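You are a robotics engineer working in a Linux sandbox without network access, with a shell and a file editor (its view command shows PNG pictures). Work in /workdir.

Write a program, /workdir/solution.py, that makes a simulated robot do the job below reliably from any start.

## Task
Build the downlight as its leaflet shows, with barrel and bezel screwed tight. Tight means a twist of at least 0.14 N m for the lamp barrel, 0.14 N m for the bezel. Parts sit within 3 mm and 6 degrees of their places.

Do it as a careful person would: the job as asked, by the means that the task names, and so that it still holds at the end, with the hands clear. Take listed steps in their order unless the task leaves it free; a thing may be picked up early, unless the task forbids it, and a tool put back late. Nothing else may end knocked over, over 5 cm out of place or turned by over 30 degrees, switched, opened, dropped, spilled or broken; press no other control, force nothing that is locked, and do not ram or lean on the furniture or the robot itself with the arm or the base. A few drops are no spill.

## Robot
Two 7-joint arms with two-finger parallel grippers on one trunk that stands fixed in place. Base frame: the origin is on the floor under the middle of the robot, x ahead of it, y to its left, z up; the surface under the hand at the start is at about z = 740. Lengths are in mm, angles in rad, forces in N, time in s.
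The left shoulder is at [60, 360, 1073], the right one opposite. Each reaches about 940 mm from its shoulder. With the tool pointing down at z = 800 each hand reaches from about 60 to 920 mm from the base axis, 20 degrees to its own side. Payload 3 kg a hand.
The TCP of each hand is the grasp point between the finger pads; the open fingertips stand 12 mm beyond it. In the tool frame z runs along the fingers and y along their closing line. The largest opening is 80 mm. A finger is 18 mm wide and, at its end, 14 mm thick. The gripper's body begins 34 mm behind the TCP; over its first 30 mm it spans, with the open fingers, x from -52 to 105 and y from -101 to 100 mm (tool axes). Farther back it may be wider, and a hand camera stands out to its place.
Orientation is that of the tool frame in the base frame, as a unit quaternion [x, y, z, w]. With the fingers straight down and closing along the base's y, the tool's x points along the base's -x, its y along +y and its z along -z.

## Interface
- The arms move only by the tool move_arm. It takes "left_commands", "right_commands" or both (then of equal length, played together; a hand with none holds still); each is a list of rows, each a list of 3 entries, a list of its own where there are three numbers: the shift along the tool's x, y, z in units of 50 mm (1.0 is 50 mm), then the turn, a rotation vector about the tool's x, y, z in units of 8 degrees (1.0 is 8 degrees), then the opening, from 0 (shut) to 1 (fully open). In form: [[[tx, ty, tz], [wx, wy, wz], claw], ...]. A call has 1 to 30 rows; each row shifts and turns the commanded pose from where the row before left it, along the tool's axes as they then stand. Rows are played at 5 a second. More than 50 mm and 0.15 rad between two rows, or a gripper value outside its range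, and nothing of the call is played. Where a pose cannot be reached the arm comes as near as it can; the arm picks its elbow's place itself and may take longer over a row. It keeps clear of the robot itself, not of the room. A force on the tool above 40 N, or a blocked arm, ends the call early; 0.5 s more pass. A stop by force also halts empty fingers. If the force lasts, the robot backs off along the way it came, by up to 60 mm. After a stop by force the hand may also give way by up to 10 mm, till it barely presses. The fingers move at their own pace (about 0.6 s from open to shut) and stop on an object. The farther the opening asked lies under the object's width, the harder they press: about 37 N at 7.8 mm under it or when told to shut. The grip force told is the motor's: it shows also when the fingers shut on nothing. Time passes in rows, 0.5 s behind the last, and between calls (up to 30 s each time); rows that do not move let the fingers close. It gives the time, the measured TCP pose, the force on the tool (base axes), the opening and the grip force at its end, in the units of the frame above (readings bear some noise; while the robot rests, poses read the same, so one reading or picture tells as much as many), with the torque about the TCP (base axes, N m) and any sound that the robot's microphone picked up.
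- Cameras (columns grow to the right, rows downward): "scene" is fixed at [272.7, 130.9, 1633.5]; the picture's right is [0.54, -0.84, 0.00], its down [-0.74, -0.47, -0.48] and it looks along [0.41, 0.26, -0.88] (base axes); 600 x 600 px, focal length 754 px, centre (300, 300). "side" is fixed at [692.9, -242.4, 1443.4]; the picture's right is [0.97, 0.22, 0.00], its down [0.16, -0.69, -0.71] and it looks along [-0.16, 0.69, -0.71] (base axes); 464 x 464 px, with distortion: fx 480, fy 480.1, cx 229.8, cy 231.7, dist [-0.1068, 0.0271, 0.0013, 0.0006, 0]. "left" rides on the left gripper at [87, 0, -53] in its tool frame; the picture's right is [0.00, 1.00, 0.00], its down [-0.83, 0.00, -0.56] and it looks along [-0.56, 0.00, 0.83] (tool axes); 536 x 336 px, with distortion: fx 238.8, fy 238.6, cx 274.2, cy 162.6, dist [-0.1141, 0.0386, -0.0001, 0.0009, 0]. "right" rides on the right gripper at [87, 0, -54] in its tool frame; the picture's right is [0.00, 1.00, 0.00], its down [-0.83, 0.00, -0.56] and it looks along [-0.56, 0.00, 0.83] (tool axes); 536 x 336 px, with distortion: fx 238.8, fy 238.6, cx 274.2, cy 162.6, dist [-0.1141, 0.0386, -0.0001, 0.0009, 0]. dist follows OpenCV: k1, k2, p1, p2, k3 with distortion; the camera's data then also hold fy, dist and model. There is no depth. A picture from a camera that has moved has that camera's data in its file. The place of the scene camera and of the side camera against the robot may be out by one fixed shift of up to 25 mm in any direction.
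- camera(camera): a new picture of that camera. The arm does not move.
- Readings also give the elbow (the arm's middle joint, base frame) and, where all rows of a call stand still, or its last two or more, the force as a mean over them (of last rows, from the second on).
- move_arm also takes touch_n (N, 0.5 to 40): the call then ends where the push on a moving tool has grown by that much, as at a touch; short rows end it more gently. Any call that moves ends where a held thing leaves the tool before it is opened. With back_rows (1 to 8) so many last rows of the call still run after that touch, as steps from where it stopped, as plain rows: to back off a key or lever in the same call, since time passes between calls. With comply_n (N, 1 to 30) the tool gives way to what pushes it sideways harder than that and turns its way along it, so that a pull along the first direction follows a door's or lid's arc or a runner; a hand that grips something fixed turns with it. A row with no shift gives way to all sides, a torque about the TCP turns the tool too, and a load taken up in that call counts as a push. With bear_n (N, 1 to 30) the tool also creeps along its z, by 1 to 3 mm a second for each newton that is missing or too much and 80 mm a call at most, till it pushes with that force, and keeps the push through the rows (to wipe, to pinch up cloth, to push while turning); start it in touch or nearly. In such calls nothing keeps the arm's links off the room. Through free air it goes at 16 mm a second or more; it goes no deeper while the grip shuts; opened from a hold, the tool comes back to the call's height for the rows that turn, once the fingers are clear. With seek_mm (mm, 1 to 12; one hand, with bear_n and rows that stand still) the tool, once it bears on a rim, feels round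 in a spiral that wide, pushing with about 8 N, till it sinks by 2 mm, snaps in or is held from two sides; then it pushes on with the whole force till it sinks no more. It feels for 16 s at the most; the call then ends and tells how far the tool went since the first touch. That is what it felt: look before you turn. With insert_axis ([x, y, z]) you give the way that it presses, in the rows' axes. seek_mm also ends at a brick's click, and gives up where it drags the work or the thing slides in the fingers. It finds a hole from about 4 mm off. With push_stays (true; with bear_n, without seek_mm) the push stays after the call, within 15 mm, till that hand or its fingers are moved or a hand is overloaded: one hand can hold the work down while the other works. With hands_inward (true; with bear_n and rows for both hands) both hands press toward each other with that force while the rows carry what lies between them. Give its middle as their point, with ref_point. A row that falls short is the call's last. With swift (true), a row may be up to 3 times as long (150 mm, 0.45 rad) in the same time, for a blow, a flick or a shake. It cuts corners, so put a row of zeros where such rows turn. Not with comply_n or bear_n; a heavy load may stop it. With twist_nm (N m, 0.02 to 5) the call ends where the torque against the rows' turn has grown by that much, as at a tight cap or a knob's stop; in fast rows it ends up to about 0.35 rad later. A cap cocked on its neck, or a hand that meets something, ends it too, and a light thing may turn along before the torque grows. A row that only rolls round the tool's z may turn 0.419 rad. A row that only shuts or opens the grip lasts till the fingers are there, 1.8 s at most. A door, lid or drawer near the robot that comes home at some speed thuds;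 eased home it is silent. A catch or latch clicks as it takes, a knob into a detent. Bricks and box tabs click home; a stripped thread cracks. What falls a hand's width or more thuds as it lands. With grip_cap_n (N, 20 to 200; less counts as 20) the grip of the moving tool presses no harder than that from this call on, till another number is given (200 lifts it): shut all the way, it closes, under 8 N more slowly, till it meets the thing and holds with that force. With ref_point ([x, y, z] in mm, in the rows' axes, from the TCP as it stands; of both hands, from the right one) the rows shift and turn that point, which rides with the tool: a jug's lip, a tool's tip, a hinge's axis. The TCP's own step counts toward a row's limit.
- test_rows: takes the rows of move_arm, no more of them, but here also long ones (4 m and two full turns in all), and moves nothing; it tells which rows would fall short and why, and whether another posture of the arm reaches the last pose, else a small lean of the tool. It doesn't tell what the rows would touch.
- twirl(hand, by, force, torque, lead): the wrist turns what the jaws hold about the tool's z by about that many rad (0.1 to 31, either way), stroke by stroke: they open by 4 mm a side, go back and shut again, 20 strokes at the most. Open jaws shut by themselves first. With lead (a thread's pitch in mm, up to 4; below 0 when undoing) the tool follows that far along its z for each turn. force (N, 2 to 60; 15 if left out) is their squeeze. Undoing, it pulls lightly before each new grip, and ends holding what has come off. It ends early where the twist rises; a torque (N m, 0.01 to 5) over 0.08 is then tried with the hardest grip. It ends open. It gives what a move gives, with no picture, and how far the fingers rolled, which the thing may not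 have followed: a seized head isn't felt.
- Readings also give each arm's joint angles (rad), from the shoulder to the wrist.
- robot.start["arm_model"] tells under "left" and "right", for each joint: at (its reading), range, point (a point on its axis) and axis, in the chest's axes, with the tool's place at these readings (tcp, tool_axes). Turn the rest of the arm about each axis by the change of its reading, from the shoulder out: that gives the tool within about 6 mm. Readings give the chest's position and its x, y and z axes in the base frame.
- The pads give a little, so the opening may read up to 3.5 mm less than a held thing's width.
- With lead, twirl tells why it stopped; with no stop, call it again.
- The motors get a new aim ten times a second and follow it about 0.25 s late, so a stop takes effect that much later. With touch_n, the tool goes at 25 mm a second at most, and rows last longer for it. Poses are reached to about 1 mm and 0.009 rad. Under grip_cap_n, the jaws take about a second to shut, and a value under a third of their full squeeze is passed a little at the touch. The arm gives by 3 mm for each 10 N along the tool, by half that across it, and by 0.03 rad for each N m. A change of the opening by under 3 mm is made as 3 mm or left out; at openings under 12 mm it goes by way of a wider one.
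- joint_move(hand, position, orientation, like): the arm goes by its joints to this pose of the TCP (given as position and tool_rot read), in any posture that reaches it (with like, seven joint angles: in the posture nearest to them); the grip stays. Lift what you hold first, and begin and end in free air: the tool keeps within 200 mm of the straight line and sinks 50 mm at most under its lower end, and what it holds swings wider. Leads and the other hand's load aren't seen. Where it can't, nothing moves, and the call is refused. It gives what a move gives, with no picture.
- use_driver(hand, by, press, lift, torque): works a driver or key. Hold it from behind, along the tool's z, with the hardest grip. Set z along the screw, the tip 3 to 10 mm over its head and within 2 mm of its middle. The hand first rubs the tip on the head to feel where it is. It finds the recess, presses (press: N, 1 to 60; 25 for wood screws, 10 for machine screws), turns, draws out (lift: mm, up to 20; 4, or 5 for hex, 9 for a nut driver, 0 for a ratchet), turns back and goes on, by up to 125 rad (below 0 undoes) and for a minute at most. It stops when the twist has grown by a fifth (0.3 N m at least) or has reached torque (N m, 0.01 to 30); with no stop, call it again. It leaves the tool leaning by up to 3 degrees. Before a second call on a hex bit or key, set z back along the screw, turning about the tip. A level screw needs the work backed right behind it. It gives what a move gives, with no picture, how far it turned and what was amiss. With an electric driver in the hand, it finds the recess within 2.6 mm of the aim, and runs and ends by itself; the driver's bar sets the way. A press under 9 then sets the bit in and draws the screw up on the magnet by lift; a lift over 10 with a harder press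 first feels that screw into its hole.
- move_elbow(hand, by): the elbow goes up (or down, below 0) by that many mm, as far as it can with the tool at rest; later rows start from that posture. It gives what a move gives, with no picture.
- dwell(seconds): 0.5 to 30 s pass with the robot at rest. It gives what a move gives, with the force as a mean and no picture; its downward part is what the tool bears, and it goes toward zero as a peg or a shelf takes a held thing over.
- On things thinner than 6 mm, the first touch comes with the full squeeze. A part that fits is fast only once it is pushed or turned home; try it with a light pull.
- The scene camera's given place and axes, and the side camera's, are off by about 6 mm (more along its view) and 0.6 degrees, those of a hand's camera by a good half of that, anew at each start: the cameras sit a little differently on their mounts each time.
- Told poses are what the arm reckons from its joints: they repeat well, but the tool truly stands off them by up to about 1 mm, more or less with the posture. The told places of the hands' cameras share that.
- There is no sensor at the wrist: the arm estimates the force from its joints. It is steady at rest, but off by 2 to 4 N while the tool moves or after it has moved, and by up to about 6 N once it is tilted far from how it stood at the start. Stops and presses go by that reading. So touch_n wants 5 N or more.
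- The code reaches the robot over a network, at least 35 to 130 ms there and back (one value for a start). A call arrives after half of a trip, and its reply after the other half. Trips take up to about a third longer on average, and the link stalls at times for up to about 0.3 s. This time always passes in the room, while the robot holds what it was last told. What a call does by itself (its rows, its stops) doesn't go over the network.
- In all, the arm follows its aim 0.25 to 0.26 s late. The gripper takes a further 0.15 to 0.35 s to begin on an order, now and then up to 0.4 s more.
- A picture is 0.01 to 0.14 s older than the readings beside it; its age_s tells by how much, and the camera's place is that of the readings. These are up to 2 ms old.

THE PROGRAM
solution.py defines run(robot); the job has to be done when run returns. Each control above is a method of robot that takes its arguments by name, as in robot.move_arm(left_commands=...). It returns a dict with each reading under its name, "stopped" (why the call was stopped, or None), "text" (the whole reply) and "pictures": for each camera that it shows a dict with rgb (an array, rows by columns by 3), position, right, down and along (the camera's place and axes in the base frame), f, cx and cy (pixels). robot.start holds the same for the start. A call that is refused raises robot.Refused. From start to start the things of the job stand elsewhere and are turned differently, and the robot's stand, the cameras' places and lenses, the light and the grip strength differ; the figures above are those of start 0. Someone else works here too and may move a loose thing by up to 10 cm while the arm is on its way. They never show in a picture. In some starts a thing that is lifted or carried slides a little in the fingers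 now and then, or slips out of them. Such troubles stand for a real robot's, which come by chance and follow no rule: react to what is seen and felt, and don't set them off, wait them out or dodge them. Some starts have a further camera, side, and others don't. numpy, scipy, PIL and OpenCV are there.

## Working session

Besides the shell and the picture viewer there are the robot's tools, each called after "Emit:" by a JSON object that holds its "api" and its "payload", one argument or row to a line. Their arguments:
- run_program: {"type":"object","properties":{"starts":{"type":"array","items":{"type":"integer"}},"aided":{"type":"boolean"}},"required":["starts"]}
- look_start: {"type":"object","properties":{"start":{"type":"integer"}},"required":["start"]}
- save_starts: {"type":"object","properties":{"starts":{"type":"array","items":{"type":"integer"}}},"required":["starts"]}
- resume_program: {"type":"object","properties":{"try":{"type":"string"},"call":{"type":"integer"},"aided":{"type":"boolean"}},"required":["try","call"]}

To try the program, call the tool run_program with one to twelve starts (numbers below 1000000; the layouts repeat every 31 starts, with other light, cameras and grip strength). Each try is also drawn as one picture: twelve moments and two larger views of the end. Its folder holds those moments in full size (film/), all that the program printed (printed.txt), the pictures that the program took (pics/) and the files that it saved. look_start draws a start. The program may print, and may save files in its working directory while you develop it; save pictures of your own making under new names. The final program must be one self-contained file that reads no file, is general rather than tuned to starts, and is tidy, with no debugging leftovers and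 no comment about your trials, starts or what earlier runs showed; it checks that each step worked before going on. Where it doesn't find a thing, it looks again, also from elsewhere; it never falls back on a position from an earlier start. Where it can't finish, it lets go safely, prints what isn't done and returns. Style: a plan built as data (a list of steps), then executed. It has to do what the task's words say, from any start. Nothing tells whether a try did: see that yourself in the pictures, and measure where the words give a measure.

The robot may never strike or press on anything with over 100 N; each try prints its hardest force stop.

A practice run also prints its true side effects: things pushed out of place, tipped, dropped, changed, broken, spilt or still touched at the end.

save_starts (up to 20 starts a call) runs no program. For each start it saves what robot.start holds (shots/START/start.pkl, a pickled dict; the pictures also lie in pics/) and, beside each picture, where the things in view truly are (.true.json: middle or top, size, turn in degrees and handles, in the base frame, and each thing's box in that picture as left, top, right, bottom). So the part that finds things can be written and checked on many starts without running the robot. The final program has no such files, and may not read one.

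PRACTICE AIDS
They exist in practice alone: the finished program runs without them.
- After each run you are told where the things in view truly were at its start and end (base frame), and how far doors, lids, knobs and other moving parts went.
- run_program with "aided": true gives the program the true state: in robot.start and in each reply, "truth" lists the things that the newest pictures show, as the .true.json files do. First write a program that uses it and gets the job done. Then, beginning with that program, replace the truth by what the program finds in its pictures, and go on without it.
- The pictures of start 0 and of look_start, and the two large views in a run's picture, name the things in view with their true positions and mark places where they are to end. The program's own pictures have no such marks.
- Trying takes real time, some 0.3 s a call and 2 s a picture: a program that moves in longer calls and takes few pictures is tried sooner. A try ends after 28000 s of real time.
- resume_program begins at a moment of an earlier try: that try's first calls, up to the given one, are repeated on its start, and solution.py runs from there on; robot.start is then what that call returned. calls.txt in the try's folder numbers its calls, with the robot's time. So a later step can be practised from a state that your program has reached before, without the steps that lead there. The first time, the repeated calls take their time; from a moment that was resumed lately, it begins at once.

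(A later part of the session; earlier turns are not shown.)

Emit:
{"api": "run_program", "payload": {
  "starts": [134,135,136,137,138,139,140,141,142,143,144,145]
}}

```text
start 134: the program ran to its end; ended at 985 s after 966 calls; force stops 0; side effects: none; picture: runs/060_start134/film.png
truly, at the start (base frame, mm): heat sink middle [497.0, 58.0, 763.0], turned 55.0 degrees; led module middle [544.0, 311.0, 744.0], turned -106.0 degrees; spring clip middle [620.0, 335.0, 754.0], turned -100.0 degrees; spring clip middle [634.0, 411.0, 754.0], turned 80.0 degrees; reflector middle [410.0, 251.0, 750.0], turned 79.0 degrees; frosted lens middle [376.0, 466.0, 746.0], turned 139.0 degrees; lamp barrel middle [625.0, 500.0, 757.0], turned -176.0 degrees; bezel middle [564.0, 206.0, 750.0], turned 66.0 degrees; green plug middle [492.0, -22.0, 746.0], turned 90.0 degrees; red plug middle [440.0, -22.0, 746.0], turned 90.0 degrees; yellow plug middle [544.0, -22.0, 746.0], turned 90.0 degrees; blue plug middle [388.0, -22.0, 746.0], turned 90.0 degrees; clip holder middle [627.0, 373.0, 748.0], turned -100.0 degrees
truly, at the end (base frame, mm): heat sink middle [475.0, 138.0, 763.0], turned 101.0 degrees; led module middle [475.0, 138.0, 784.0], turned 100.0 degrees; spring clip middle [484.0, 92.0, 762.0], turned -79.0 degrees; spring clip middle [466.0, 183.0, 762.0], turned 101.0 degrees; reflector middle [475.0, 137.0, 800.0], turned -60.0 degrees; frosted lens middle [475.0, 136.0, 813.0], turned -19.0 degrees; lamp barrel middle [475.0, 138.0, 789.0], turned -92.0 degrees; bezel middle [475.0, 138.0, 811.0], turned -75.0 degrees; green plug middle [492.0, -22.0, 746.0], turned 90.0 degrees; red plug middle [440.0, -22.0, 746.0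], turned 90.0 degrees; yellow plug middle [544.0, -22.0, 746.0], turned 90.0 degrees; blue plug middle [388.0, -22.0, 746.0], turned 90.0 degrees; clip holder middle [627.0, 373.0, 748.0], turned -100.0 degrees; downlight leaflet middle [857.0, 273.0, 873.0], turned -81.0 degrees; brown mailer left inner wall middle [493.0, -577.0, 741.0], turned to 0.0 degrees (shut 90.0, open 0.0); socket lid middle [672.0, -555.0, 794.0], turned to -0.0 degrees (shut 0.0, open 115.0)
truly, parts that move: brown mailer left inner wall turns from 90 (shut) to 0 (open) degrees: 0 at the start, 0 to 0 on the way, 0 at the end; socket lid turns from 0 (shut) to 115 (open) degrees: -0 at the start, -0 to -0 on the way, -0 at the end
Step 1: look the table over.
Step 2: calibrate the hand's camera.
Step 3: give the heat sink room.
Step 4: put the first clip in.
Step 5: put the second clip in.
  Looking again: the second clip does not go on as it is held.
Step 6: set the LED module on its pins.
  Looking again: the LED module slips out of the fingers.
Step 7: set the barrel on.
Step 8: screw the barrel tight.
  Twist of 0.23 N m under a push of 25 N.
Step 9: put the reflector in.
Step 10: lay the lens on.
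Step 11: set the bezel on.
Step 12: screw the bezel tight.
  Twist of 0.16 N m under a push of 25 N.
  Twist of 0.19 N m under a push of 27 N.
The downlight is built.

start 135: the program ran to its end; ended at 1023 s after 915 calls; force stops 0; side effects: none; picture: runs/060_start135/film.png
truly, at the start (base frame, mm): heat sink middle [533.0, 62.0, 763.0], turned -13.0 degrees; led module middle [451.0, 468.0, 744.0], turned 159.0 degrees; spring clip middle [578.0, 409.0, 754.0], turned -116.0 degrees; spring clip middle [612.0, 478.0, 754.0], turned 64.0 degrees; reflector middle [398.0, 229.0, 750.0], turned -160.0 degrees; frosted lens middle [416.0, 311.0, 746.0], turned 179.0 degrees; lamp barrel middle [488.0, 291.0, 757.0], turned -27.0 degrees; bezel middle [585.0, 215.0, 750.0], turned 112.0 degrees; yellow plug middle [544.0, -22.0, 746.0], turned 90.0 degrees; clip holder middle [595.0, 444.0, 748.0], turned -116.0 degrees; green plug middle [492.0, -22.0, 746.0], turned 90.0 degrees; wiring chart middle [907.0, -215.0, 933.0], turned -90.0 degrees; red plug middle [440.0, -22.0, 746.0], turned 90.0 degrees; blue plug middle [388.0, -22.0, 746.0], turned 90.0 degrees
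truly, at the end (base frame, mm): heat sink middle [461.0, 158.0, 763.0], turned -146.0 degrees; led module middle [460.0, 158.0, 784.0], turned -147.0 degrees; spring clip middle [499.0, 184.0, 762.0], turned 34.0 degrees; spring clip middle [422.0, 132.0, 762.0], turned -146.0 degrees; reflector middle [461.0, 157.0, 800.0], turned 107.0 degrees; frosted lens middle [462.0, 158.0, 813.0], turned 86.0 degrees; lamp barrel middle [461.0, 158.0, 789.0], turned 156.0 degrees; bezel middle [461.0, 158.0, 811.0], turned 22.0 degrees; green plug middle [492.0, -22.0, 746.0], turned 90.0 degrees; red plug middle [440.0, -22.0, 746.0], turned 90.0 degrees; yellow plug middle [544.0, -22.0, 746.0], turned 90.0 degrees; blue plug middle [388.0, -22.0, 746.0], turned 90.0 degrees; clip holder middle [595.0, 444.0, 748.0], turned -116.0 degrees; downlight leaflet middle [817.0, 286.0, 873.0], turned -93.0 degrees; brown mailer left inner wall middle [493.0, -577.0, 741.0], turned to 0.0 degrees (shut 90.0, open 0.0); socket lid middle [672.0, -555.0, 794.0], turned to -0.0 degrees (shut 0.0, open 115.0)
truly, parts that move: brown mailer left inner wall turns from 90 (shut) to 0 (open) degrees: 0 at the start, 0 to 0 on the way, 0 at the end; socket lid turns from 0 (shut) to 115 (open) degrees: -0 at the start, -0 to -0 on the way, -0 at the end
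Step 1: look the table over.
Step 2: calibrate the hand's camera.
Step 3: give the heat sink room.
Step 4: put the first clip in.
  Looking again: the first clip does not go on as it is held.
Step 5: put the second clip in.
Step 6: set the LED module on its pins.
Step 7: set the barrel on.
Step 8: screw the barrel tight.
  Twist of 0.25 N m under a push of 25 N.
Step 9: put the reflector in.
Step 10: lay the lens on.
Step 11: set the bezel on.
  Looking again: the bezel is not where it was.
Step 12: screw the bezel tight.
  Twist of 0.30 N m under a push of 25 N.
The downlight is built.

start 136: the program ran to its end; ended at 238 s after 187 calls; force stops 0; side effects: none; picture: runs/060_start136/film.png
truly, at the start (base frame, mm): heat sink middle [557.0, 193.0, 763.0], turned 91.0 degrees; led module middle [525.0, 271.0, 744.0], turned -24.0 degrees; spring clip middle [767.0, 305.0, 754.0], turned -87.0 degrees; spring clip middle [763.0, 381.0, 754.0], turned 93.0 degrees; reflector middle [698.0, 157.0, 750.0], turned 63.0 degrees; frosted lens middle [633.0, 274.0, 746.0], turned -128.0 degrees; lamp barrel middle [492.0, 85.0, 757.0], turned 132.0 degrees; bezel middle [652.0, 382.0, 750.0], turned -43.0 degrees; blue plug middle [488.0, -22.0, 746.0], turned 90.0 degrees; red plug middle [540.0, -22.0, 746.0], turned 90.0 degrees; green plug middle [592.0, -22.0, 746.0], turned 90.0 degrees; yellow plug middle [644.0, -22.0, 746.0], turned 90.0 degrees; clip holder middle [765.0, 343.0, 748.0], turned -87.0 degrees
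truly, at the end (base frame, mm): heat sink middle [512.0, 173.0, 763.0], turned 150.0 degrees; led module middle [525.0, 271.0, 744.0], turned -24.0 degrees; spring clip middle [834.0, 525.0, 749.0], turned 34.0 degrees; spring clip middle [472.0, 197.0, 762.0], turned 150.0 degrees; reflector middle [698.0, 157.0, 750.0], turned 63.0 degrees; frosted lens middle [633.0, 274.0, 746.0], turned -128.0 degrees; lamp barrel middle [492.0, 85.0, 757.0], turned 132.0 degrees; bezel middle [652.0, 382.0, 750.0], turned -43.0 degrees; clip holder middle [765.0, 343.0, 748.0], turned -87.0 degrees; green plug middle [592.0, -22.0, 746.0], turned 90.0 degrees; downlight leaflet middle [967.0, 290.0, 873.0], turned -103.0 degrees; red plug middle [540.0, -22.0, 746.0], turned 90.0 degrees; yellow plug middle [644.0, -22.0, 746.0], turned 90.0 degrees; blue plug middle [488.0, -22.0, 746.0], turned 90.0 degrees
Step 1: look the table over.
Step 2: calibrate the hand's camera.
  Looking again: the heat sink is not where it was.
Step 3: give the heat sink room.
Step 4: put the first clip in.
Step 5: put the second clip in.
  Looking again: the second clip slips out of the fingers.
Stopped: the second clip is out of reach. Not done: put the second clip in; set the LED module on its pins; set the barrel on; screw the barrel tight; put the reflector in; lay the lens on; set the bezel on; screw the bezel tight.

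start 137: the program ran to its end; ended at 800 s after 752 calls; force stops 0; side effects: none; picture: runs/060_start137/film.png
truly, at the start (base frame, mm): heat sink middle [668.0, 124.0, 763.0], turned -10.0 degrees; led module middle [555.0, 152.0, 744.0], turned 72.0 degrees; spring clip middle [683.0, 380.0, 754.0], turned -117.0 degrees; spring clip middle [718.0, 448.0, 754.0], turned 63.0 degrees; reflector middle [547.0, 221.0, 750.0], turned 72.0 degrees; frosted lens middle [587.0, 43.0, 746.0], turned -17.0 degrees; lamp barrel middle [689.0, 269.0, 757.0], turned -148.0 degrees; bezel middle [508.0, 314.0, 750.0], turned 3.0 degrees; blue plug middle [488.0, -22.0, 746.0], turned 90.0 degrees; red plug middle [540.0, -22.0, 746.0], turned 90.0 degrees; green plug middle [592.0, -22.0, 746.0], turned 90.0 degrees; clip holder middle [700.0, 414.0, 748.0], turned -117.0 degrees; yellow plug middle [644.0, -22.0, 746.0], turned 90.0 degrees
truly, at the end (base frame, mm): heat sink middle [670.0, 122.0, 763.0], turned 45.0 degrees; led module middle [671.0, 122.0, 784.0], turned 44.0 degrees; spring clip middle [637.0, 90.0, 762.0], turned -135.0 degrees; spring clip middle [703.0, 155.0, 762.0], turned 45.0 degrees; reflector middle [670.0, 122.0, 800.0], turned -97.0 degrees; frosted lens middle [670.0, 122.0, 813.0], turned 173.0 degrees; lamp barrel middle [670.0, 122.0, 789.0], turned -92.0 degrees; bezel middle [670.0, 122.0, 811.0], turned -167.0 degrees; yellow plug middle [644.0, -22.0, 746.0], turned 90.0 degrees; green plug middle [592.0, -22.0, 746.0], turned 90.0 degrees; red plug middle [540.0, -22.0, 746.0], turned 90.0 degrees; downlight leaflet middle [908.0, 279.0, 873.0], turned -87.0 degrees; blue plug middle [488.0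, -22.0, 746.0], turned 90.0 degrees; clip holder middle [700.0, 414.0, 748.0], turned -117.0 degrees
Step 1: look the table over.
Step 2: calibrate the hand's camera.
Step 3: give the heat sink room.
Step 4: put the first clip in.
Step 5: put the second clip in.
Step 6: set the LED module on its pins.
Step 7: set the barrel on.
Step 8: screw the barrel tight.
  Twist of 0.17 N m under a push of 25 N.
  Twist of 0.26 N m under a push of 27 N.
Step 9: put the reflector in.
Step 10: lay the lens on.
Step 11: set the bezel on.
Step 12: screw the bezel tight.
  Twist of 0.17 N m under a push of 25 N.
  Twist of 0.12 N m under a push of 27 N.
  Twist of 0.18 N m under a push of 29 N.
The downlight is built.

start 138: the program ran to its end; ended at 830 s after 750 calls; force stops 0; side effects: none; picture: runs/060_start138/film.png
truly, at the start (base frame, mm): heat sink middle [519.0, 344.0, 763.0], turned 24.0 degrees; led module middle [412.0, 342.0, 744.0], turned -138.0 degrees; spring clip middle [633.0, 328.0, 754.0], turned -104.0 degrees; spring clip middle [652.0, 402.0, 754.0], turned 76.0 degrees; reflector middle [538.0, 247.0, 750.0], turned 126.0 degrees; frosted lens middle [628.0, 252.0, 746.0], turned -111.0 degrees; lamp barrel middle [456.0, 455.0, 757.0], turned 115.0 degrees; bezel middle [657.0, 66.0, 750.0], turned 107.0 degrees; green plug middle [492.0, -22.0, 746.0], turned 90.0 degrees; red plug middle [440.0, -22.0, 746.0], turned 90.0 degrees; yellow plug middle [544.0, -22.0, 746.0], turned 90.0 degrees; blue plug middle [388.0, -22.0, 746.0], turned 90.0 degrees; clip holder middle [642.0, 365.0, 748.0], turned -104.0 degrees; downlight leaflet middle [837.0, 254.0, 873.0], turned -97.0 degrees
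truly, at the end (base frame, mm): heat sink middle [531.0, 336.0, 763.0], turned 147.0 degrees; led module middle [531.0, 336.0, 784.0], turned -34.0 degrees; spring clip middle [570.0, 311.0, 762.0], turned -33.0 degrees; spring clip middle [492.0, 361.0, 762.0], turned 147.0 degrees; reflector middle [531.0, 336.0, 800.0], turned -18.0 degrees; frosted lens middle [531.0, 335.0, 813.0], turned 110.0 degrees; lamp barrel middle [531.0, 336.0, 789.0], turned -121.0 degrees; bezel middle [531.0, 336.0, 811.0], turned -37.0 degrees; clip holder middle [642.0, 365.0, 748.0], turned -104.0 degrees; downlight leaflet middle [837.0, 254.0, 873.0], turned -97.0 degrees; yellow plug middle [544.0, -22.0, 746.0], turned 90.0 degrees; green plug middle [492.0, -22.0, 746.0], turned 90.0 degrees; red plug middle [440.0, -22.0, 746.0], turned 90.0 degrees; brown mailer left inner wall middle [493.0, -577.0, 741.0], turned to 0.0 degrees (shut 90.0, open 0.0); socket lid middle [672.0, -555.0, 794.0], turned to -0.0 degrees (shut 0.0, open 115.0); blue plug middle [388.0, -22.0, 746.0], turned 90.0 degrees
truly, parts that move: brown mailer left inner wall turns from 90 (shut) to 0 (open) degrees: 0 at the start, 0 to 0 on the way, 0 at the end; socket lid turns from 0 (shut) to 115 (open) degrees: -0 at the start, -0 to -0 on the way, -0 at the end
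Step 1: look the table over.
Step 2: calibrate the hand's camera.
Step 3: give the heat sink room.
Step 4: put the first clip in.
Step 5: put the second clip in.
Step 6: set the LED module on its pins.
Step 7: set the barrel on.
Step 8: screw the barrel tight.
  Twist of 0.22 N m under a push of 25 N.
Step 9: put the reflector in.
  Looking again: something is in the way to the reflector.
  Looking again: the reflector is not where it was.
  Looking again: the reflector is not where it was.
Step 10: lay the lens on.
Step 11: set the bezel on.
Step 12: screw the bezel tight.
  Twist of 0.17 N m under a push of 25 N.
  Twist of 0.26 N m under a push of 27 N.
The downlight is built.

start 139: the program ran to its end; ended at 821 s after 743 calls; force stops 0; side effects: none; picture: runs/060_start139/film.png
truly, at the start (base frame, mm): heat sink middle [502.0, 374.0, 763.0], turned -75.0 degrees; led module middle [669.0, 225.0, 744.0], turned 150.0 degrees; spring clip middle [636.0, 303.0, 754.0], turned -114.0 degrees; spring clip middle [668.0, 373.0, 754.0], turned 66.0 degrees; reflector middle [493.0, 221.0, 750.0], turned 113.0 degrees; frosted lens middle [562.0, 165.0, 746.0], turned -9.0 degrees; lamp barrel middle [610.0, 456.0, 757.0], turned -129.0 degrees; bezel middle [418.0, 121.0, 750.0], turned -94.0 degrees; yellow plug middle [544.0, -22.0, 746.0], turned 90.0 degrees; green plug middle [492.0, -22.0, 746.0], turned 90.0 degrees; red plug middle [440.0, -22.0, 746.0], turned 90.0 degrees; blue plug middle [388.0, -22.0, 746.0], turned 90.0 degrees; downlight leaflet middle [822.0, 229.0, 873.0], turned -86.0 degrees; clip holder middle [652.0, 338.0, 748.0], turned -114.0 degrees
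truly, at the end (base frame, mm): heat sink middle [505.0, 374.0, 763.0], turned 102.0 degrees; led module middle [505.0, 374.0, 784.0], turned -78.0 degrees; spring clip middle [495.0, 419.0, 762.0], turned 102.0 degrees; spring clip middle [515.0, 329.0, 762.0], turned -78.0 degrees; reflector middle [505.0, 374.0, 800.0], turned 20.0 degrees; frosted lens middle [505.0, 375.0, 813.0], turned -101.0 degrees; lamp barrel middle [505.0, 374.0, 789.0], turned 49.0 degrees; bezel middle [505.0, 374.0, 811.0], turned 174.0 degrees; clip holder middle [652.0, 338.0, 748.0], turned -114.0 degrees; downlight leaflet middle [822.0, 229.0, 873.0], turned -86.0 degrees; brown mailer left inner wall middle [493.0, -577.0, 741.0], turned to 0.0 degrees (shut 90.0, open 0.0); socket lid middle [672.0, -555.0, 794.0], turned to -0.0 degrees (shut 0.0, open 115.0)
truly, parts that move: brown mailer left inner wall turns from 90 (shut) to 0 (open) degrees: 0 at the start, 0 to 0 on the way, 0 at the end; socket lid turns from 0 (shut) to 115 (open) degrees: -0 at the start, -0 to -0 on the way, -0 at the end
Step 1: look the table over.
Step 2: calibrate the hand's camera.
Step 3: give the heat sink room.
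Step 4: put the first clip in.
Step 5: put the second clip in.
Step 6: set the LED module on its pins.
Step 7: set the barrel on.
Step 8: screw the barrel tight.
  Twist of 0.22 N m under a push of 25 N.
Step 9: put the reflector in.
Step 10: lay the lens on.
Step 11: set the bezel on.
Step 12: screw the bezel tight.
  Twist of 0.25 N m under a push of 25 N.
The downlight is built.

start 140: the program ran to its end; ended at 849 s after 794 calls; force stops 0; side effects: none; picture: runs/060_start140/film.png
truly, at the start (base frame, mm): heat sink middle [627.0, 277.0, 763.0], turned 145.0 degrees; led module middle [481.0, 315.0, 744.0], turned 0.0 degrees; spring clip middle [667.0, 429.0, 754.0], turned -83.0 degrees; spring clip middle [657.0, 505.0, 754.0], turned 97.0 degrees; reflector middle [500.0, 436.0, 750.0], turned 153.0 degrees; frosted lens middle [574.0, 486.0, 746.0], turned 88.0 degrees; lamp barrel middle [539.0, 279.0, 757.0], turned -177.0 degrees; bezel middle [614.0, 166.0, 750.0], turned -35.0 degrees; yellow plug middle [544.0, 78.0, 746.0], turned 90.0 degrees; green plug middle [492.0, 78.0, 746.0], turned 90.0 degrees; clip holder middle [662.0, 467.0, 748.0], turned -83.0 degrees; red plug middle [440.0, 78.0, 746.0], turned 90.0 degrees; blue plug middle [388.0, 78.0, 746.0], turned 90.0 degrees; wiring chart middle [907.0, -115.0, 933.0], turned -90.0 degrees; downlight leaflet middle [832.0, 375.0, 873.0], turned -83.0 degrees
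truly, at the end (base frame, mm): heat sink middle [589.0, 353.0, 763.0], turned -49.0 degrees; led module middle [590.0, 353.0, 784.0], turned 130.0 degrees; spring clip middle [559.0, 388.0, 762.0], turned 131.0 degrees; spring clip middle [620.0, 318.0, 762.0], turned -49.0 degrees; reflector middle [589.0, 353.0, 800.0], turned 61.0 degrees; frosted lens middle [590.0, 354.0, 813.0], turned -5.0 degrees; lamp barrel middle [589.0, 353.0, 789.0], turned 15.0 degrees; bezel middle [589.0, 353.0, 811.0], turned -128.0 degrees; clip holder middle [661.0, 468.0, 748.0], turned -83.0 degrees; downlight leaflet middle [832.0, 375.0, 873.0], turned -83.0 degrees; yellow plug middle [544.0, 78.0, 746.0], turned 90.0 degrees; green plug middle [492.0, 78.0, 746.0], turned 90.0 degrees; red plug middle [440.0, 78.0, 746.0], turned 90.0 degrees; brown mailer left inner wall middle [493.0, -477.0, 741.0], turned to 0.0 degrees (shut 90.0, open 0.0); socket lid middle [672.0, -455.0, 794.0], turned to -0.0 degrees (shut 0.0, open 115.0); blue plug middle [388.0, 78.0, 746.0], turned 90.0 degrees
truly, parts that move: socket lid turns from 0 (shut) to 115 (open) degrees: -0 at the start, -0 to -0 on the way, -0 at the end; brown mailer left inner wall turns from 90 (shut) to 0 (open) degrees: 0 at the start, 0 to 0 on the way, 0 at the end
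Step 1: look the table over.
Step 2: calibrate the hand's camera.
Step 3: give the heat sink room.
Step 4: put the first clip in.
Step 5: put the second clip in.
Step 6: set the LED module on its pins.
Step 7: set the barrel on.
Step 8: screw the barrel tight.
  Twist of 0.28 N m under a push of 25 N.
Step 9: put the reflector in.
Step 10: lay the lens on.
Step 11: set the bezel on.
Step 12: screw the bezel tight.
  Twist of 0.23 N m under a push of 25 N.
The downlight is built.

start 141: the program ran to its end; ended at 818 s after 710 calls; force stops 0; side effects: none; picture: runs/060_start141/film.png
truly, at the start (base frame, mm): heat sink middle [625.0, 175.0, 763.0], turned 17.0 degrees; led module middle [570.0, 386.0, 744.0], turned -71.0 degrees; spring clip middle [758.0, 317.0, 754.0], turned -109.0 degrees; spring clip middle [782.0, 390.0, 754.0], turned 71.0 degrees; reflector middle [577.0, 250.0, 750.0], turned -60.0 degrees; frosted lens middle [680.0, 305.0, 746.0], turned 17.0 degrees; lamp barrel middle [684.0, 380.0, 757.0], turned -8.0 degrees; bezel middle [739.0, 217.0, 750.0], turned -64.0 degrees; red plug middle [540.0, -22.0, 746.0], turned 90.0 degrees; blue plug middle [488.0, -22.0, 746.0], turned 90.0 degrees; green plug middle [592.0, -22.0, 746.0], turned 90.0 degrees; yellow plug middle [644.0, -22.0, 746.0], turned 90.0 degrees
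truly, at the end (base frame, mm): heat sink middle [634.0, 179.0, 763.0], turned -159.0 degrees; led module middle [634.0, 179.0, 784.0], turned -160.0 degrees; spring clip middle [590.0, 162.0, 762.0], turned -159.0 degrees; spring clip middle [677.0, 195.0, 762.0], turned 21.0 degrees; reflector middle [634.0, 179.0, 800.0], turned -146.0 degrees; frosted lens middle [634.0, 178.0, 813.0], turned -68.0 degrees; lamp barrel middle [634.0, 179.0, 789.0], turned 175.0 degrees; bezel middle [634.0, 179.0, 811.0], turned -149.0 degrees; clip holder middle [770.0, 352.0, 748.0], turned -109.0 degrees; yellow plug middle [644.0, -22.0, 746.0], turned 90.0 degrees; green plug middle [592.0, -22.0, 746.0], turned 90.0 degrees; red plug middle [540.0, -22.0, 746.0], turned 90.0 degrees; downlight leaflet middle [938.0, 231.0, 873.0], turned -89.0 degrees; blue plug middle [488.0, -22.0, 746.0], turned 90.0 degrees
Step 1: look the table over.
Step 2: calibrate the hand's camera.
Step 3: give the heat sink room.
Step 4: put the first clip in.
Step 5: put the second clip in.
Step 6: set the LED module on its pins.
Step 7: set the barrel on.
Step 8: screw the barrel tight.
  Twist of 0.20 N m under a push of 25 N.
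Step 9: put the reflector in.
Step 10: lay the lens on.
Step 11: set the bezel on.
Step 12: screw the bezel tight.
  Twist of 0.23 N m under a push of 25 N.
The downlight is built.

start 142: the program ran to its end; ended at 768 s after 700 calls; force stops 0; side effects: none; picture: runs/060_start142/film.png
truly, at the start (base frame, mm): heat sink middle [598.0, 358.0, 763.0], turned -65.0 degrees; led module middle [753.0, 199.0, 744.0], turned 77.0 degrees; spring clip middle [736.0, 339.0, 754.0], turned -108.0 degrees; spring clip middle [760.0, 411.0, 754.0], turned 72.0 degrees; reflector middle [602.0, 270.0, 750.0], turned -88.0 degrees; frosted lens middle [496.0, 328.0, 746.0], turned 35.0 degrees; lamp barrel middle [613.0, 150.0, 757.0], turned 66.0 degrees; bezel middle [640.0, 460.0, 750.0], turned -162.0 degrees; red plug middle [540.0, -22.0, 746.0], turned 90.0 degrees; blue plug middle [488.0, -22.0, 746.0], turned 90.0 degrees; green plug middle [592.0, -22.0, 746.0], turned 90.0 degrees; yellow plug middle [644.0, -22.0, 746.0], turned 90.0 degrees
truly, at the end (base frame, mm): heat sink middle [594.0, 354.0, 763.0], turned 138.0 degrees; led module middle [594.0, 354.0, 784.0], turned -43.0 degrees; spring clip middle [559.0, 385.0, 762.0], turned 138.0 degrees; spring clip middle [628.0, 323.0, 762.0], turned -42.0 degrees; reflector middle [593.0, 354.0, 800.0], turned 179.0 degrees; frosted lens middle [593.0, 353.0, 813.0], turned -59.0 degrees; lamp barrel middle [594.0, 354.0, 789.0], turned -127.0 degrees; bezel middle [594.0, 354.0, 811.0], turned 105.0 degrees; clip holder middle [748.0, 375.0, 748.0], turned -109.0 degrees; downlight leaflet middle [921.0, 288.0, 873.0], turned -90.0 degrees; green plug middle [592.0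, -22.0, 746.0], turned 90.0 degrees; yellow plug middle [644.0, -22.0, 746.0], turned 90.0 degrees; red plug middle [540.0, -22.0, 746.0], turned 90.0 degrees; blue plug middle [488.0, -22.0, 746.0], turned 90.0 degrees
Step 1: look the table over.
Step 2: calibrate the hand's camera.
Step 3: give the heat sink room.
Step 4: put the first clip in.
Step 5: put the second clip in.
Step 6: set the LED module on its pins.
Step 7: set the barrel on.
Step 8: screw the barrel tight.
  Twist of 0.23 N m under a push of 25 N.
Step 9: put the reflector in.
Step 10: lay the lens on.
Step 11: set the bezel on.
Step 12: screw the bezel tight.
  Twist of 0.20 N m under a push of 25 N.
The downlight is built.

start 143: the program ran to its end; ended at 907 s after 799 calls; force stops 0; side effects: none; picture: runs/060_start143/film.png
truly, at the start (base frame, mm): heat sink middle [498.0, 192.0, 763.0], turned 166.0 degrees; led module middle [538.0, 391.0, 744.0], turned 20.0 degrees; spring clip middle [712.0, 224.0, 754.0], turned -90.0 degrees; spring clip middle [711.0, 301.0, 754.0], turned 90.0 degrees; reflector middle [585.0, 161.0, 750.0], turned 65.0 degrees; frosted lens middle [710.0, 111.0, 746.0], turned -41.0 degrees; lamp barrel middle [420.0, 326.0, 757.0], turned -174.0 degrees; bezel middle [367.0, 141.0, 750.0], turned -79.0 degrees; yellow plug middle [544.0, -22.0, 746.0], turned 90.0 degrees; green plug middle [492.0, -22.0, 746.0], turned 90.0 degrees; red plug middle [440.0, -22.0, 746.0], turned 90.0 degrees; blue plug middle [388.0, -22.0, 746.0], turned 90.0 degrees; wiring chart middle [907.0, -215.0, 933.0], turned -90.0 degrees
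truly, at the end (base frame, mm): heat sink middle [506.0, 191.0, 763.0], turned -90.0 degrees; led module middle [506.0, 192.0, 784.0], turned -92.0 degrees; spring clip middle [506.0, 238.0, 762.0], turned 90.0 degrees; spring clip middle [507.0, 145.0, 762.0], turned -90.0 degrees; reflector middle [506.0, 191.0, 800.0], turned -22.0 degrees; frosted lens middle [506.0, 191.0, 813.0], turned -129.0 degrees; lamp barrel middle [506.0, 191.0, 789.0], turned 6.0 degrees; bezel middle [506.0, 191.0, 811.0], turned -166.0 degrees; clip holder middle [711.0, 264.0, 748.0], turned -89.0 degrees; green plug middle [492.0, -22.0, 746.0], turned 90.0 degrees; yellow plug middle [544.0, -22.0, 746.0], turned 90.0 degrees; red plug middle [440.0, -22.0, 746.0], turned 90.0 degrees; blue plug middle [388.0, -22.0, 746.0], turned 90.0 degrees; downlight leaflet middle [865.0, 246.0, 873.0], turned -87.0 degrees; brown mailer left inner wall middle [493.0, -577.0, 741.0], turned to 0.0 degrees (shut 90.0, open 0.0); socket lid middle [672.0, -555.0, 794.0], turned to -0.0 degrees (shut 0.0, open 115.0)
truly, parts that move: socket lid turns from 0 (shut) to 115 (open) degrees: -0 at the start, -0 to -0 on the way, -0 at the end; brown mailer left inner wall turns from 90 (shut) to 0 (open) degrees: 0 at the start, 0 to 0 on the way, 0 at the end
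Step 1: look the table over.
Step 2: calibrate the hand's camera.
Step 3: give the heat sink room.
Step 4: put the first clip in.
Step 5: put the second clip in.
Step 6: set the LED module on its pins.
Step 7: set the barrel on.
Step 8: screw the barrel tight.
  Twist of 0.28 N m under a push of 25 N.
Step 9: put the reflector in.
Step 10: lay the lens on.
Step 11: set the bezel on.
Step 12: screw the bezel tight.
  Twist of 0.34 N m under a push of 25 N.
The downlight is built.

start 144: the program ran to its end; ended at 683 s after 633 calls; force stops 0; side effects: none; picture: runs/060_start144/film.png
truly, at the start (base frame, mm): heat sink middle [661.0, 257.0, 763.0], turned -145.0 degrees; led module middle [710.0, 423.0, 744.0], turned -78.0 degrees; spring clip middle [608.0, 353.0, 754.0], turned -90.0 degrees; spring clip middle [609.0, 429.0, 754.0], turned 90.0 degrees; reflector middle [516.0, 517.0, 750.0], turned 71.0 degrees; frosted lens middle [472.0, 447.0, 746.0], turned -130.0 degrees; lamp barrel middle [440.0, 222.0, 757.0], turned 68.0 degrees; bezel middle [663.0, 139.0, 750.0], turned -140.0 degrees; blue plug middle [438.0, 28.0, 746.0], turned 90.0 degrees; red plug middle [490.0, 28.0, 746.0], turned 90.0 degrees; green plug middle [542.0, 28.0, 746.0], turned 90.0 degrees; yellow plug middle [594.0, 28.0, 746.0], turned 90.0 degrees; clip holder middle [608.0, 391.0, 748.0], turned -90.0 degrees
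truly, at the end (base frame, mm): heat sink middle [677.0, 219.0, 763.0], turned -18.0 degrees; led module middle [678.0, 219.0, 784.0], turned -19.0 degrees; spring clip middle [722.0, 205.0, 762.0], turned -18.0 degrees; spring clip middle [633.0, 234.0, 762.0], turned 162.0 degrees; reflector middle [678.0, 219.0, 800.0], turned -70.0 degrees; frosted lens middle [677.0, 219.0, 813.0], turned 88.0 degrees; lamp barrel middle [677.0, 219.0, 789.0], turned -161.0 degrees; bezel middle [677.0, 219.0, 811.0], turned 81.0 degrees; downlight leaflet middle [881.0, 362.0, 873.0], turned -88.0 degrees; clip holder middle [608.0, 391.0, 748.0], turned -90.0 degrees; yellow plug middle [594.0, 28.0, 746.0], turned 90.0 degrees; green plug middle [542.0, 28.0, 746.0], turned 90.0 degrees; red plug middle [490.0, 28.0, 746.0], turned 90.0 degrees; blue plug middle [438.0, 28.0, 746.0], turned 90.0 degrees; brown mailer left inner wall middle [543.0, -527.0, 741.0], turned to 0.0 degrees (shut 90.0, open 0.0); brown mailer left wall top middle [543.0, -564.0, 741.0], turned to 0.0 degrees (shut 90.0, open 0.0)
truly, parts that move: brown mailer left inner wall turns from 90 (shut) to 0 (open) degrees: 0 at the start, 0 to 0 on the way, 0 at the end; brown mailer left wall top turns from 90 (shut) to 0 (open) degrees: 0 at the start, 0 to 0 on the way, 0 at the end; socket lid turns from 0 (shut) to 115 (open) degrees: -0 at the start, -0 to -0 on the way, -0 at the end
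Step 1: look the table over.
Step 2: calibrate the hand's camera.
Step 3: give the heat sink room.
Step 4: put the first clip in.
Step 5: put the second clip in.
Step 6: set the LED module on its pins.
Step 7: set the barrel on.
Step 8: screw the barrel tight.
  Twist of 0.19 N m under a push of 25 N.
Step 9: put the reflector in.
Step 10: lay the lens on.
Step 11: set the bezel on.
Step 12: screw the bezel tight.
  Twist of 0.26 N m under a push of 25 N.
The downlight is built.

start 145: the program ran to its end; ended at 754 s after 723 calls; force stops 0; side effects: none; picture: runs/060_start145/film.png
truly, at the start (base frame, mm): heat sink middle [486.0, 315.0, 763.0], turned 39.0 degrees; led module middle [475.0, 463.0, 744.0], turned 163.0 degrees; spring clip middle [693.0, 216.0, 754.0], turned -83.0 degrees; spring clip middle [683.0, 292.0, 754.0], turned 97.0 degrees; reflector middle [568.0, 277.0, 750.0], turned 172.0 degrees; frosted lens middle [583.0, 105.0, 746.0], turned -56.0 degrees; lamp barrel middle [596.0, 386.0, 757.0], turned 48.0 degrees; bezel middle [677.0, 81.0, 750.0], turned 105.0 degrees; blue plug middle [438.0, -22.0, 746.0], turned 90.0 degrees; red plug middle [490.0, -22.0, 746.0], turned 90.0 degrees; green plug middle [542.0, -22.0, 746.0], turned 90.0 degrees; yellow plug middle [594.0, -22.0, 746.0], turned 90.0 degrees
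truly, at the end (base frame, mm): heat sink middle [495.0, 313.0, 763.0], turned 149.0 degrees; led module middle [495.0, 313.0, 784.0], turned 149.0 degrees; spring clip middle [535.0, 290.0, 762.0], turned -31.0 degrees; spring clip middle [455.0, 337.0, 762.0], turned 149.0 degrees; reflector middle [495.0, 313.0, 800.0], turned 27.0 degrees; frosted lens middle [495.0, 312.0, 813.0], turned 155.0 degrees; lamp barrel middle [495.0, 313.0, 789.0], turned 158.0 degrees; bezel middle [495.0, 313.0, 811.0], turned -45.0 degrees; clip holder middle [688.0, 254.0, 748.0], turned -83.0 degrees; downlight leaflet middle [872.0, 268.0, 873.0], turned -81.0 degrees; red plug middle [490.0, -22.0, 746.0], turned 90.0 degrees; green plug middle [542.0, -22.0, 746.0], turned 90.0 degrees; blue plug middle [438.0, -22.0, 746.0], turned 90.0 degrees; yellow plug middle [594.0, -22.0, 746.0], turned 90.0 degrees; brown mailer left inner wall middle [543.0, -577.0, 741.0], turned to 0.0 degrees (shut 90.0, open 0.0)
truly, parts that move: brown mailer left inner wall turns from 90 (shut) to 0 (open) degrees: 0 at the start, 0 to 0 on the way, 0 at the end
Step 1: look the table over.
Step 2: calibrate the hand's camera.
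Step 3: give the heat sink room.
Step 4: put the first clip in.
Step 5: put the second clip in.
Step 6: set the LED module on its pins.
Step 7: set the barrel on.
Step 8: screw the barrel tight.
  Twist of 0.23 N m under a push of 25 N.
Step 9: put the reflector in.
Step 10: lay the lens on.
Step 11: set the bezel on.
Step 12: screw the bezel tight.
  Twist of 0.07 N m under a push of 25 N.
  Twist of 0.31 N m under a push of 27 N.
The downlight is built.
```

View /workdir/runs/060_start136/film.png

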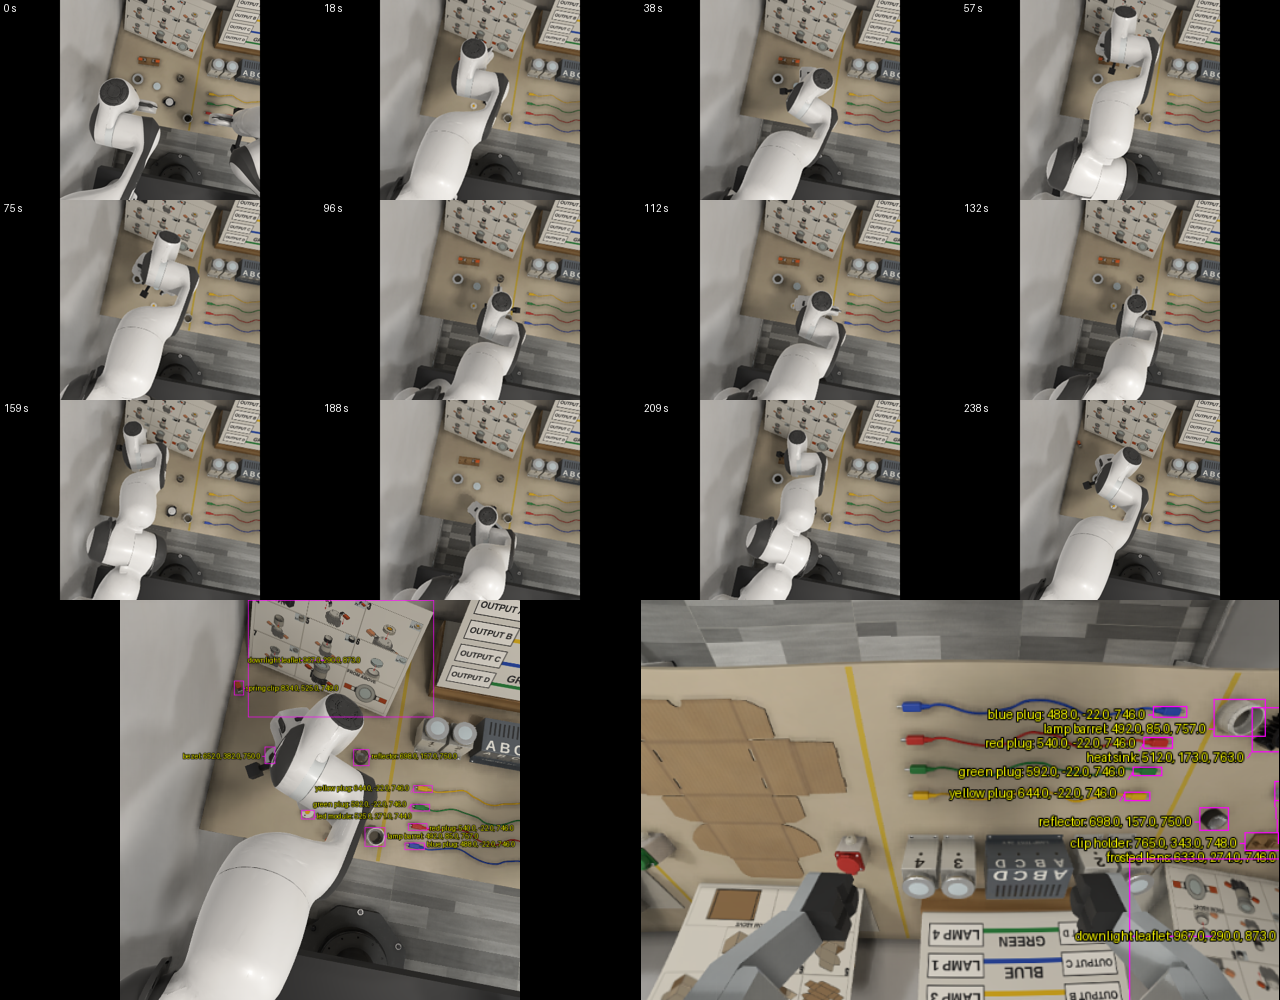

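```bash
cd /workdir && ls runs/060_start136 runs/060_start136/pics | head -80 | tr '\n' ' '; sed -n 150,190p runs/060_start136/calls.txt | tr '\n' ';'
```

```text
runs/060_start136: calls.txt film film.png pics printed.txt solution.py  runs/060_start136/pics: 000_left.json 000_left.png 000_right.json 000_right.png 000_scene.json 000_scene.png 000_side.json 000_side.png 005_left.json 005_left.png 007_left.json 007_left.png 010_left.json 010_left.png 018_left.json 018_left.png 022_left.json 022_left.png 026_left.json 026_left.png 030_left.json 030_left.png 032_left.json 032_left.png 036_left.json 036_left.png 038_left.json 038_left.png 041_left.json 041_left.png 044_left.json 044_left.png 051_left.json 051_left.png 059_left.json 059_left.png 062_left.json 062_left.png 067_left.json 067_left.png 071_left.json 071_left.png 073_left.json 073_left.png 077_left.json 077_left.png 079_left.json 079_left.png 082_left.json 082_left.png 085_left.json 085_left.png 089_left.json 089_left.png 091_left.json 091_left.png 095_left.json 095_left.png 097_left.json 097_left.png 103_left.json 103_left.png 130_left.json 130_left.png 132_left.json 132_left.png 138_left.json 138_left.png 141_left.json 141_left.png 151_left.json 150 188.2 s move_arm;151 189.4 s move_arm;152 191.4 s joint_move;153 193.2 s joint_move;154 193.2 s camera;155 194.2 s joint_move;156 194.2 s camera;157 196.3 s move_arm;158 198.4 s joint_move;159 200.5 s joint_move;160 202.6 s joint_move;161 202.6 s camera;162 203.8 s move_arm;163 203.8 s camera;164 204.7 s move_arm;165 206.9 s move_arm;166 208.0 s move_arm;167 209.2 s move_arm;168 210.4 s move_arm;169 212.0 s move_arm;170 212.8 s move_arm;171 214.1 s move_arm;172 215.8 s joint_move;173 215.9 s camera;174 218.2 s joint_move;175 219.9 s joint_move;176 221.6 s joint_move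;177 223.3 s joint_move;178 225.5 s joint_move;179 225.6 s camera;180 227.3 s joint_move;181 228.7 s joint_move;182 228.7 s camera;183 230.3 s joint_move;184 231.8 s joint_move;185 233.2 s joint_move;186 233.3 s camera;187 238.5 s move_arm;
```

```bash
cd /workdir && ls -d runs/*_start12 runs/*_start105 runs/*_start43 2>/dev/null; grep -h '^room' runs/*_start12/out.txt; ls runs/060_start136/pics | tail -12 | tr '\n' ' '; cat src/f_find.py | sed -n 95,210p
```

```text
runs/022_start12
runs/027_start12
runs/041_start105
room 544.0 862.75 428.0
187_left.json 187_left.png 189_left.json 189_left.png 200_left.json 200_left.png 207_left.json 207_left.png 210_left.json 210_left.png 214_left.json 214_left.png     first = np.r_[np.zeros(tops.size), [] if mount is None else mount]
    fit = least_squares(misses, first, loss="soft_l1", f_scale=0.4)
    misses(fit.x)
    return tops + fit.x[:tops.size].reshape(-1, 3)


def paddles(view, points, table):
    """The orange paddles that are wholly seen on a level grid, each as the points that it covers."""
    tones, seen = view.at(points)
    _, warm, green = (tones - table).transpose(2, 0, 1)
    labels, count = ndimage.label(seen & (warm / 2 - green > 0.42) & (warm / 2 + green > 0.1))
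    cut = labels[ndimage.binary_dilation(~seen, iterations=2, border_value=1)]
    cell = (points[1, 0, 0] - points[0, 0, 0]) ** 2
    patches = [points[labels == label] for label in range(1, count + 1) if label not in cut]
    return [patch for patch in patches if 100 < len(patch) * cell < 650]


def overlap(one, other):
    """How far the hulls of two sets of pixels are the same, from 0 to 1."""
    one, other = (cv2.convexHull(pixels.astype(np.float32)) for pixels in (one, other))
    return 2 * cv2.intersectConvexConvex(one, other)[0] / (cv2.contourArea(one) + cv2.contourArea(other))


def clip_pose(views, paddle, table):
    """The yaw and the lie that best explain the outline of a clip's paddle and the grey of its steel."""
    poses = list(product(range(-180, 180, 3), CLIP_LIES))
    axes = Rotation.from_euler("ZYX", [(yaw, lie.tilt, lie.roll) for yaw, lie in poses], degrees=True).as_matrix()
    corners, steel = (paddle + np.einsum("nij,kj->nki", axes, shape) for shape in (PADDLE, STEEL))
    score = -len(views) / 20 * np.abs([paddle[2] - TABLE - lie.height for _, lie in poses])
    for view in views:
        for patch in paddles(view, grid(paddle, 22, 0.5, paddle[2] - TABLE), table):
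            outline = cv2.convexHull(view.project(patch).astype(np.float32))
            score += [3 * overlap(outline, pixels) for pixels in view.project(corners)]
        tones, seen = view.at(steel)
        light, warm, _ = (tones - table).transpose(2, 0, 1)
        score += (seen * (light > -1) * (-warm / 0.15).clip(0, 1)).mean(1)
    print("   lies", paddle, score.reshape(-1, 5).max(0) / len(views), poses[score.argmax()])  #DBG
    return poses[score.argmax()]


def drum_pose(views, part, guess, table):
    """The place, the yaw and the lie in which a round part that is not upright best covers what hides the table."""
    weights = [view.clear * (2 * ndimage.binary_fill_holes(~is_bare(view.tones - table)) - 1) for view in views]

    def misfit(values, corners):
        total = 0
        for view, weight in zip(views, weights):
            pixels = view.project(at_height(values, 0) + turned(corners, 5 * values[2])).round().astype(np.int32)
            total -= (weight * cv2.fillConvexPoly(np.zeros(weight.shape, np.uint8), cv2.convexHull(pixels), 1)).sum()
        return total

    shapes = {UPSIDE_DOWN: drum(part.radius, 0, part.top),
              ON_ITS_SIDE: drum(part.radius, -part.top / 2, part.top / 2)[:, ::-1] + part.radius * UP}
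    fits = []
    for lie, yaw in product(shapes, range(0, 180, 30)):
        simplex = np.r_[guess[:2], yaw / 5] + 5 * np.eye(4, 3)
        options = {"initial_simplex": simplex, "xatol": 0.5, "fatol": 20}
        fits.append((minimize(misfit, simplex[0], (shapes[lie],), "Nelder-Mead", options=options), lie))
    best, lie = min(fits, key=lambda fit: fit[0].fun)
    return at_height(best.x, part.top), 5 * best.x[2], lie


def sharpness(views, top, radius):
    """How much the pictures change across a circle round a part's top."""
    ring = top + np.multiply.outer([radius - 0.25, radius + 0.25], SPOKES)
    return np.mean([np.median(np.linalg.norm(np.subtract(*view.at(ring)[0]), axis=-1)) for view in views])


def clip_yaw(views, paddle, table):
    """Which way the paddle of a clip in its brown holder points: away from the holder."""
    yaws = np.arange(-180, 180, 1.0)
    plate = block(np.arange(-102, 9, 3), np.arange(-21, 22, 3), [0])
    points = at_height(paddle, 5) + np.array([turned(plate, yaw) for yaw in yaws])
    score = np.zeros(len(yaws))
    for view in views:
        tones, seen = view.at(points)
        score += (seen * ((tones[..., 1] - table[1]).clip(0.1, 0.3) - 0.15)).sum(1)
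    return yaws[ndimage.gaussian_filter1d(score, 2, mode="wrap").argmax()]


def holes_yaw(view, top):
    """The line through the LED module's two dark holes."""
    angles = np.arange(0, 360, 2)
    tones, _ = view.at(top + np.multiply.outer([11, 12, 13], [heading(angle) for angle in angles]))
    light = tones[..., 0].mean(0)
    dark = (np.median(light) - light - 0.08).clip(0)
    return np.angle((dark ** 2 * np.exp(2j * np.radians(angles))).sum(), deg=True) / 2


def pockets_yaw(views, top, guesses):
    """The line through the heat sink's two pockets."""
    yaws, shares = np.array([sight(view, POCKETS, top, guess)[1:] for view in views for guess in guesses]).T
    votes = (np.abs(wrap(yaws[:, None] - yaws, 180)) < 2) * shares ** 6 + 1e-12
    best = votes.sum(1).argmax()
    return yaws[best] + np.average(wrap(yaws - yaws[best], 180), weights=votes[best])


def edge_pattern(tones):
    """The directions of the edges in a patch, whatever their strength and sign."""
    down, across = (cv2.Sobel(tones, -1, *way) / 8 for way in ((0, 1), (1, 0)))
    energy = (down ** 2 + across ** 2).sum(-1) + 0.015 ** 2
    pattern = np.array([(down ** 2 - across ** 2).sum(-1), 2 * (down * across).sum(-1)]) / energy
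    return pattern - pattern.mean((1, 2), keepdims=True)


def slide(before, now, face):
    """How far a held part has slid down between two pictures. face is a grid over its top in the first one."""
    first = edge_pattern(before.sample(before.tones, before.project(face)))
    drops = np.arange(-2, 14, 0.2)
    score = np.array([(first * edge_pattern(now.sample(now.tones, before.project(face - drop * UP)))).sum()
                      for drop in drops])
    score *= 1 - drops / 80   # of two drops that fit about as well, the lesser is likelier
    print("    slide", round(drops[score.argmax()], 1), round(score.max() / (first ** 2).sum(), 2), round(score[abs(drops - drops[score.argmax()]) > 1.5].max() / score.max(), 2))  #DBG
    return drops[score.argmax()]
```

Emit:
{"api": "save_starts", "payload": {
  "starts": [136]
}}

```text
shots/136: start.pkl, pics/000_scene.true.json, pics/000_right.true.json, pics/000_left.true.json, pics/000_side.true.json
```

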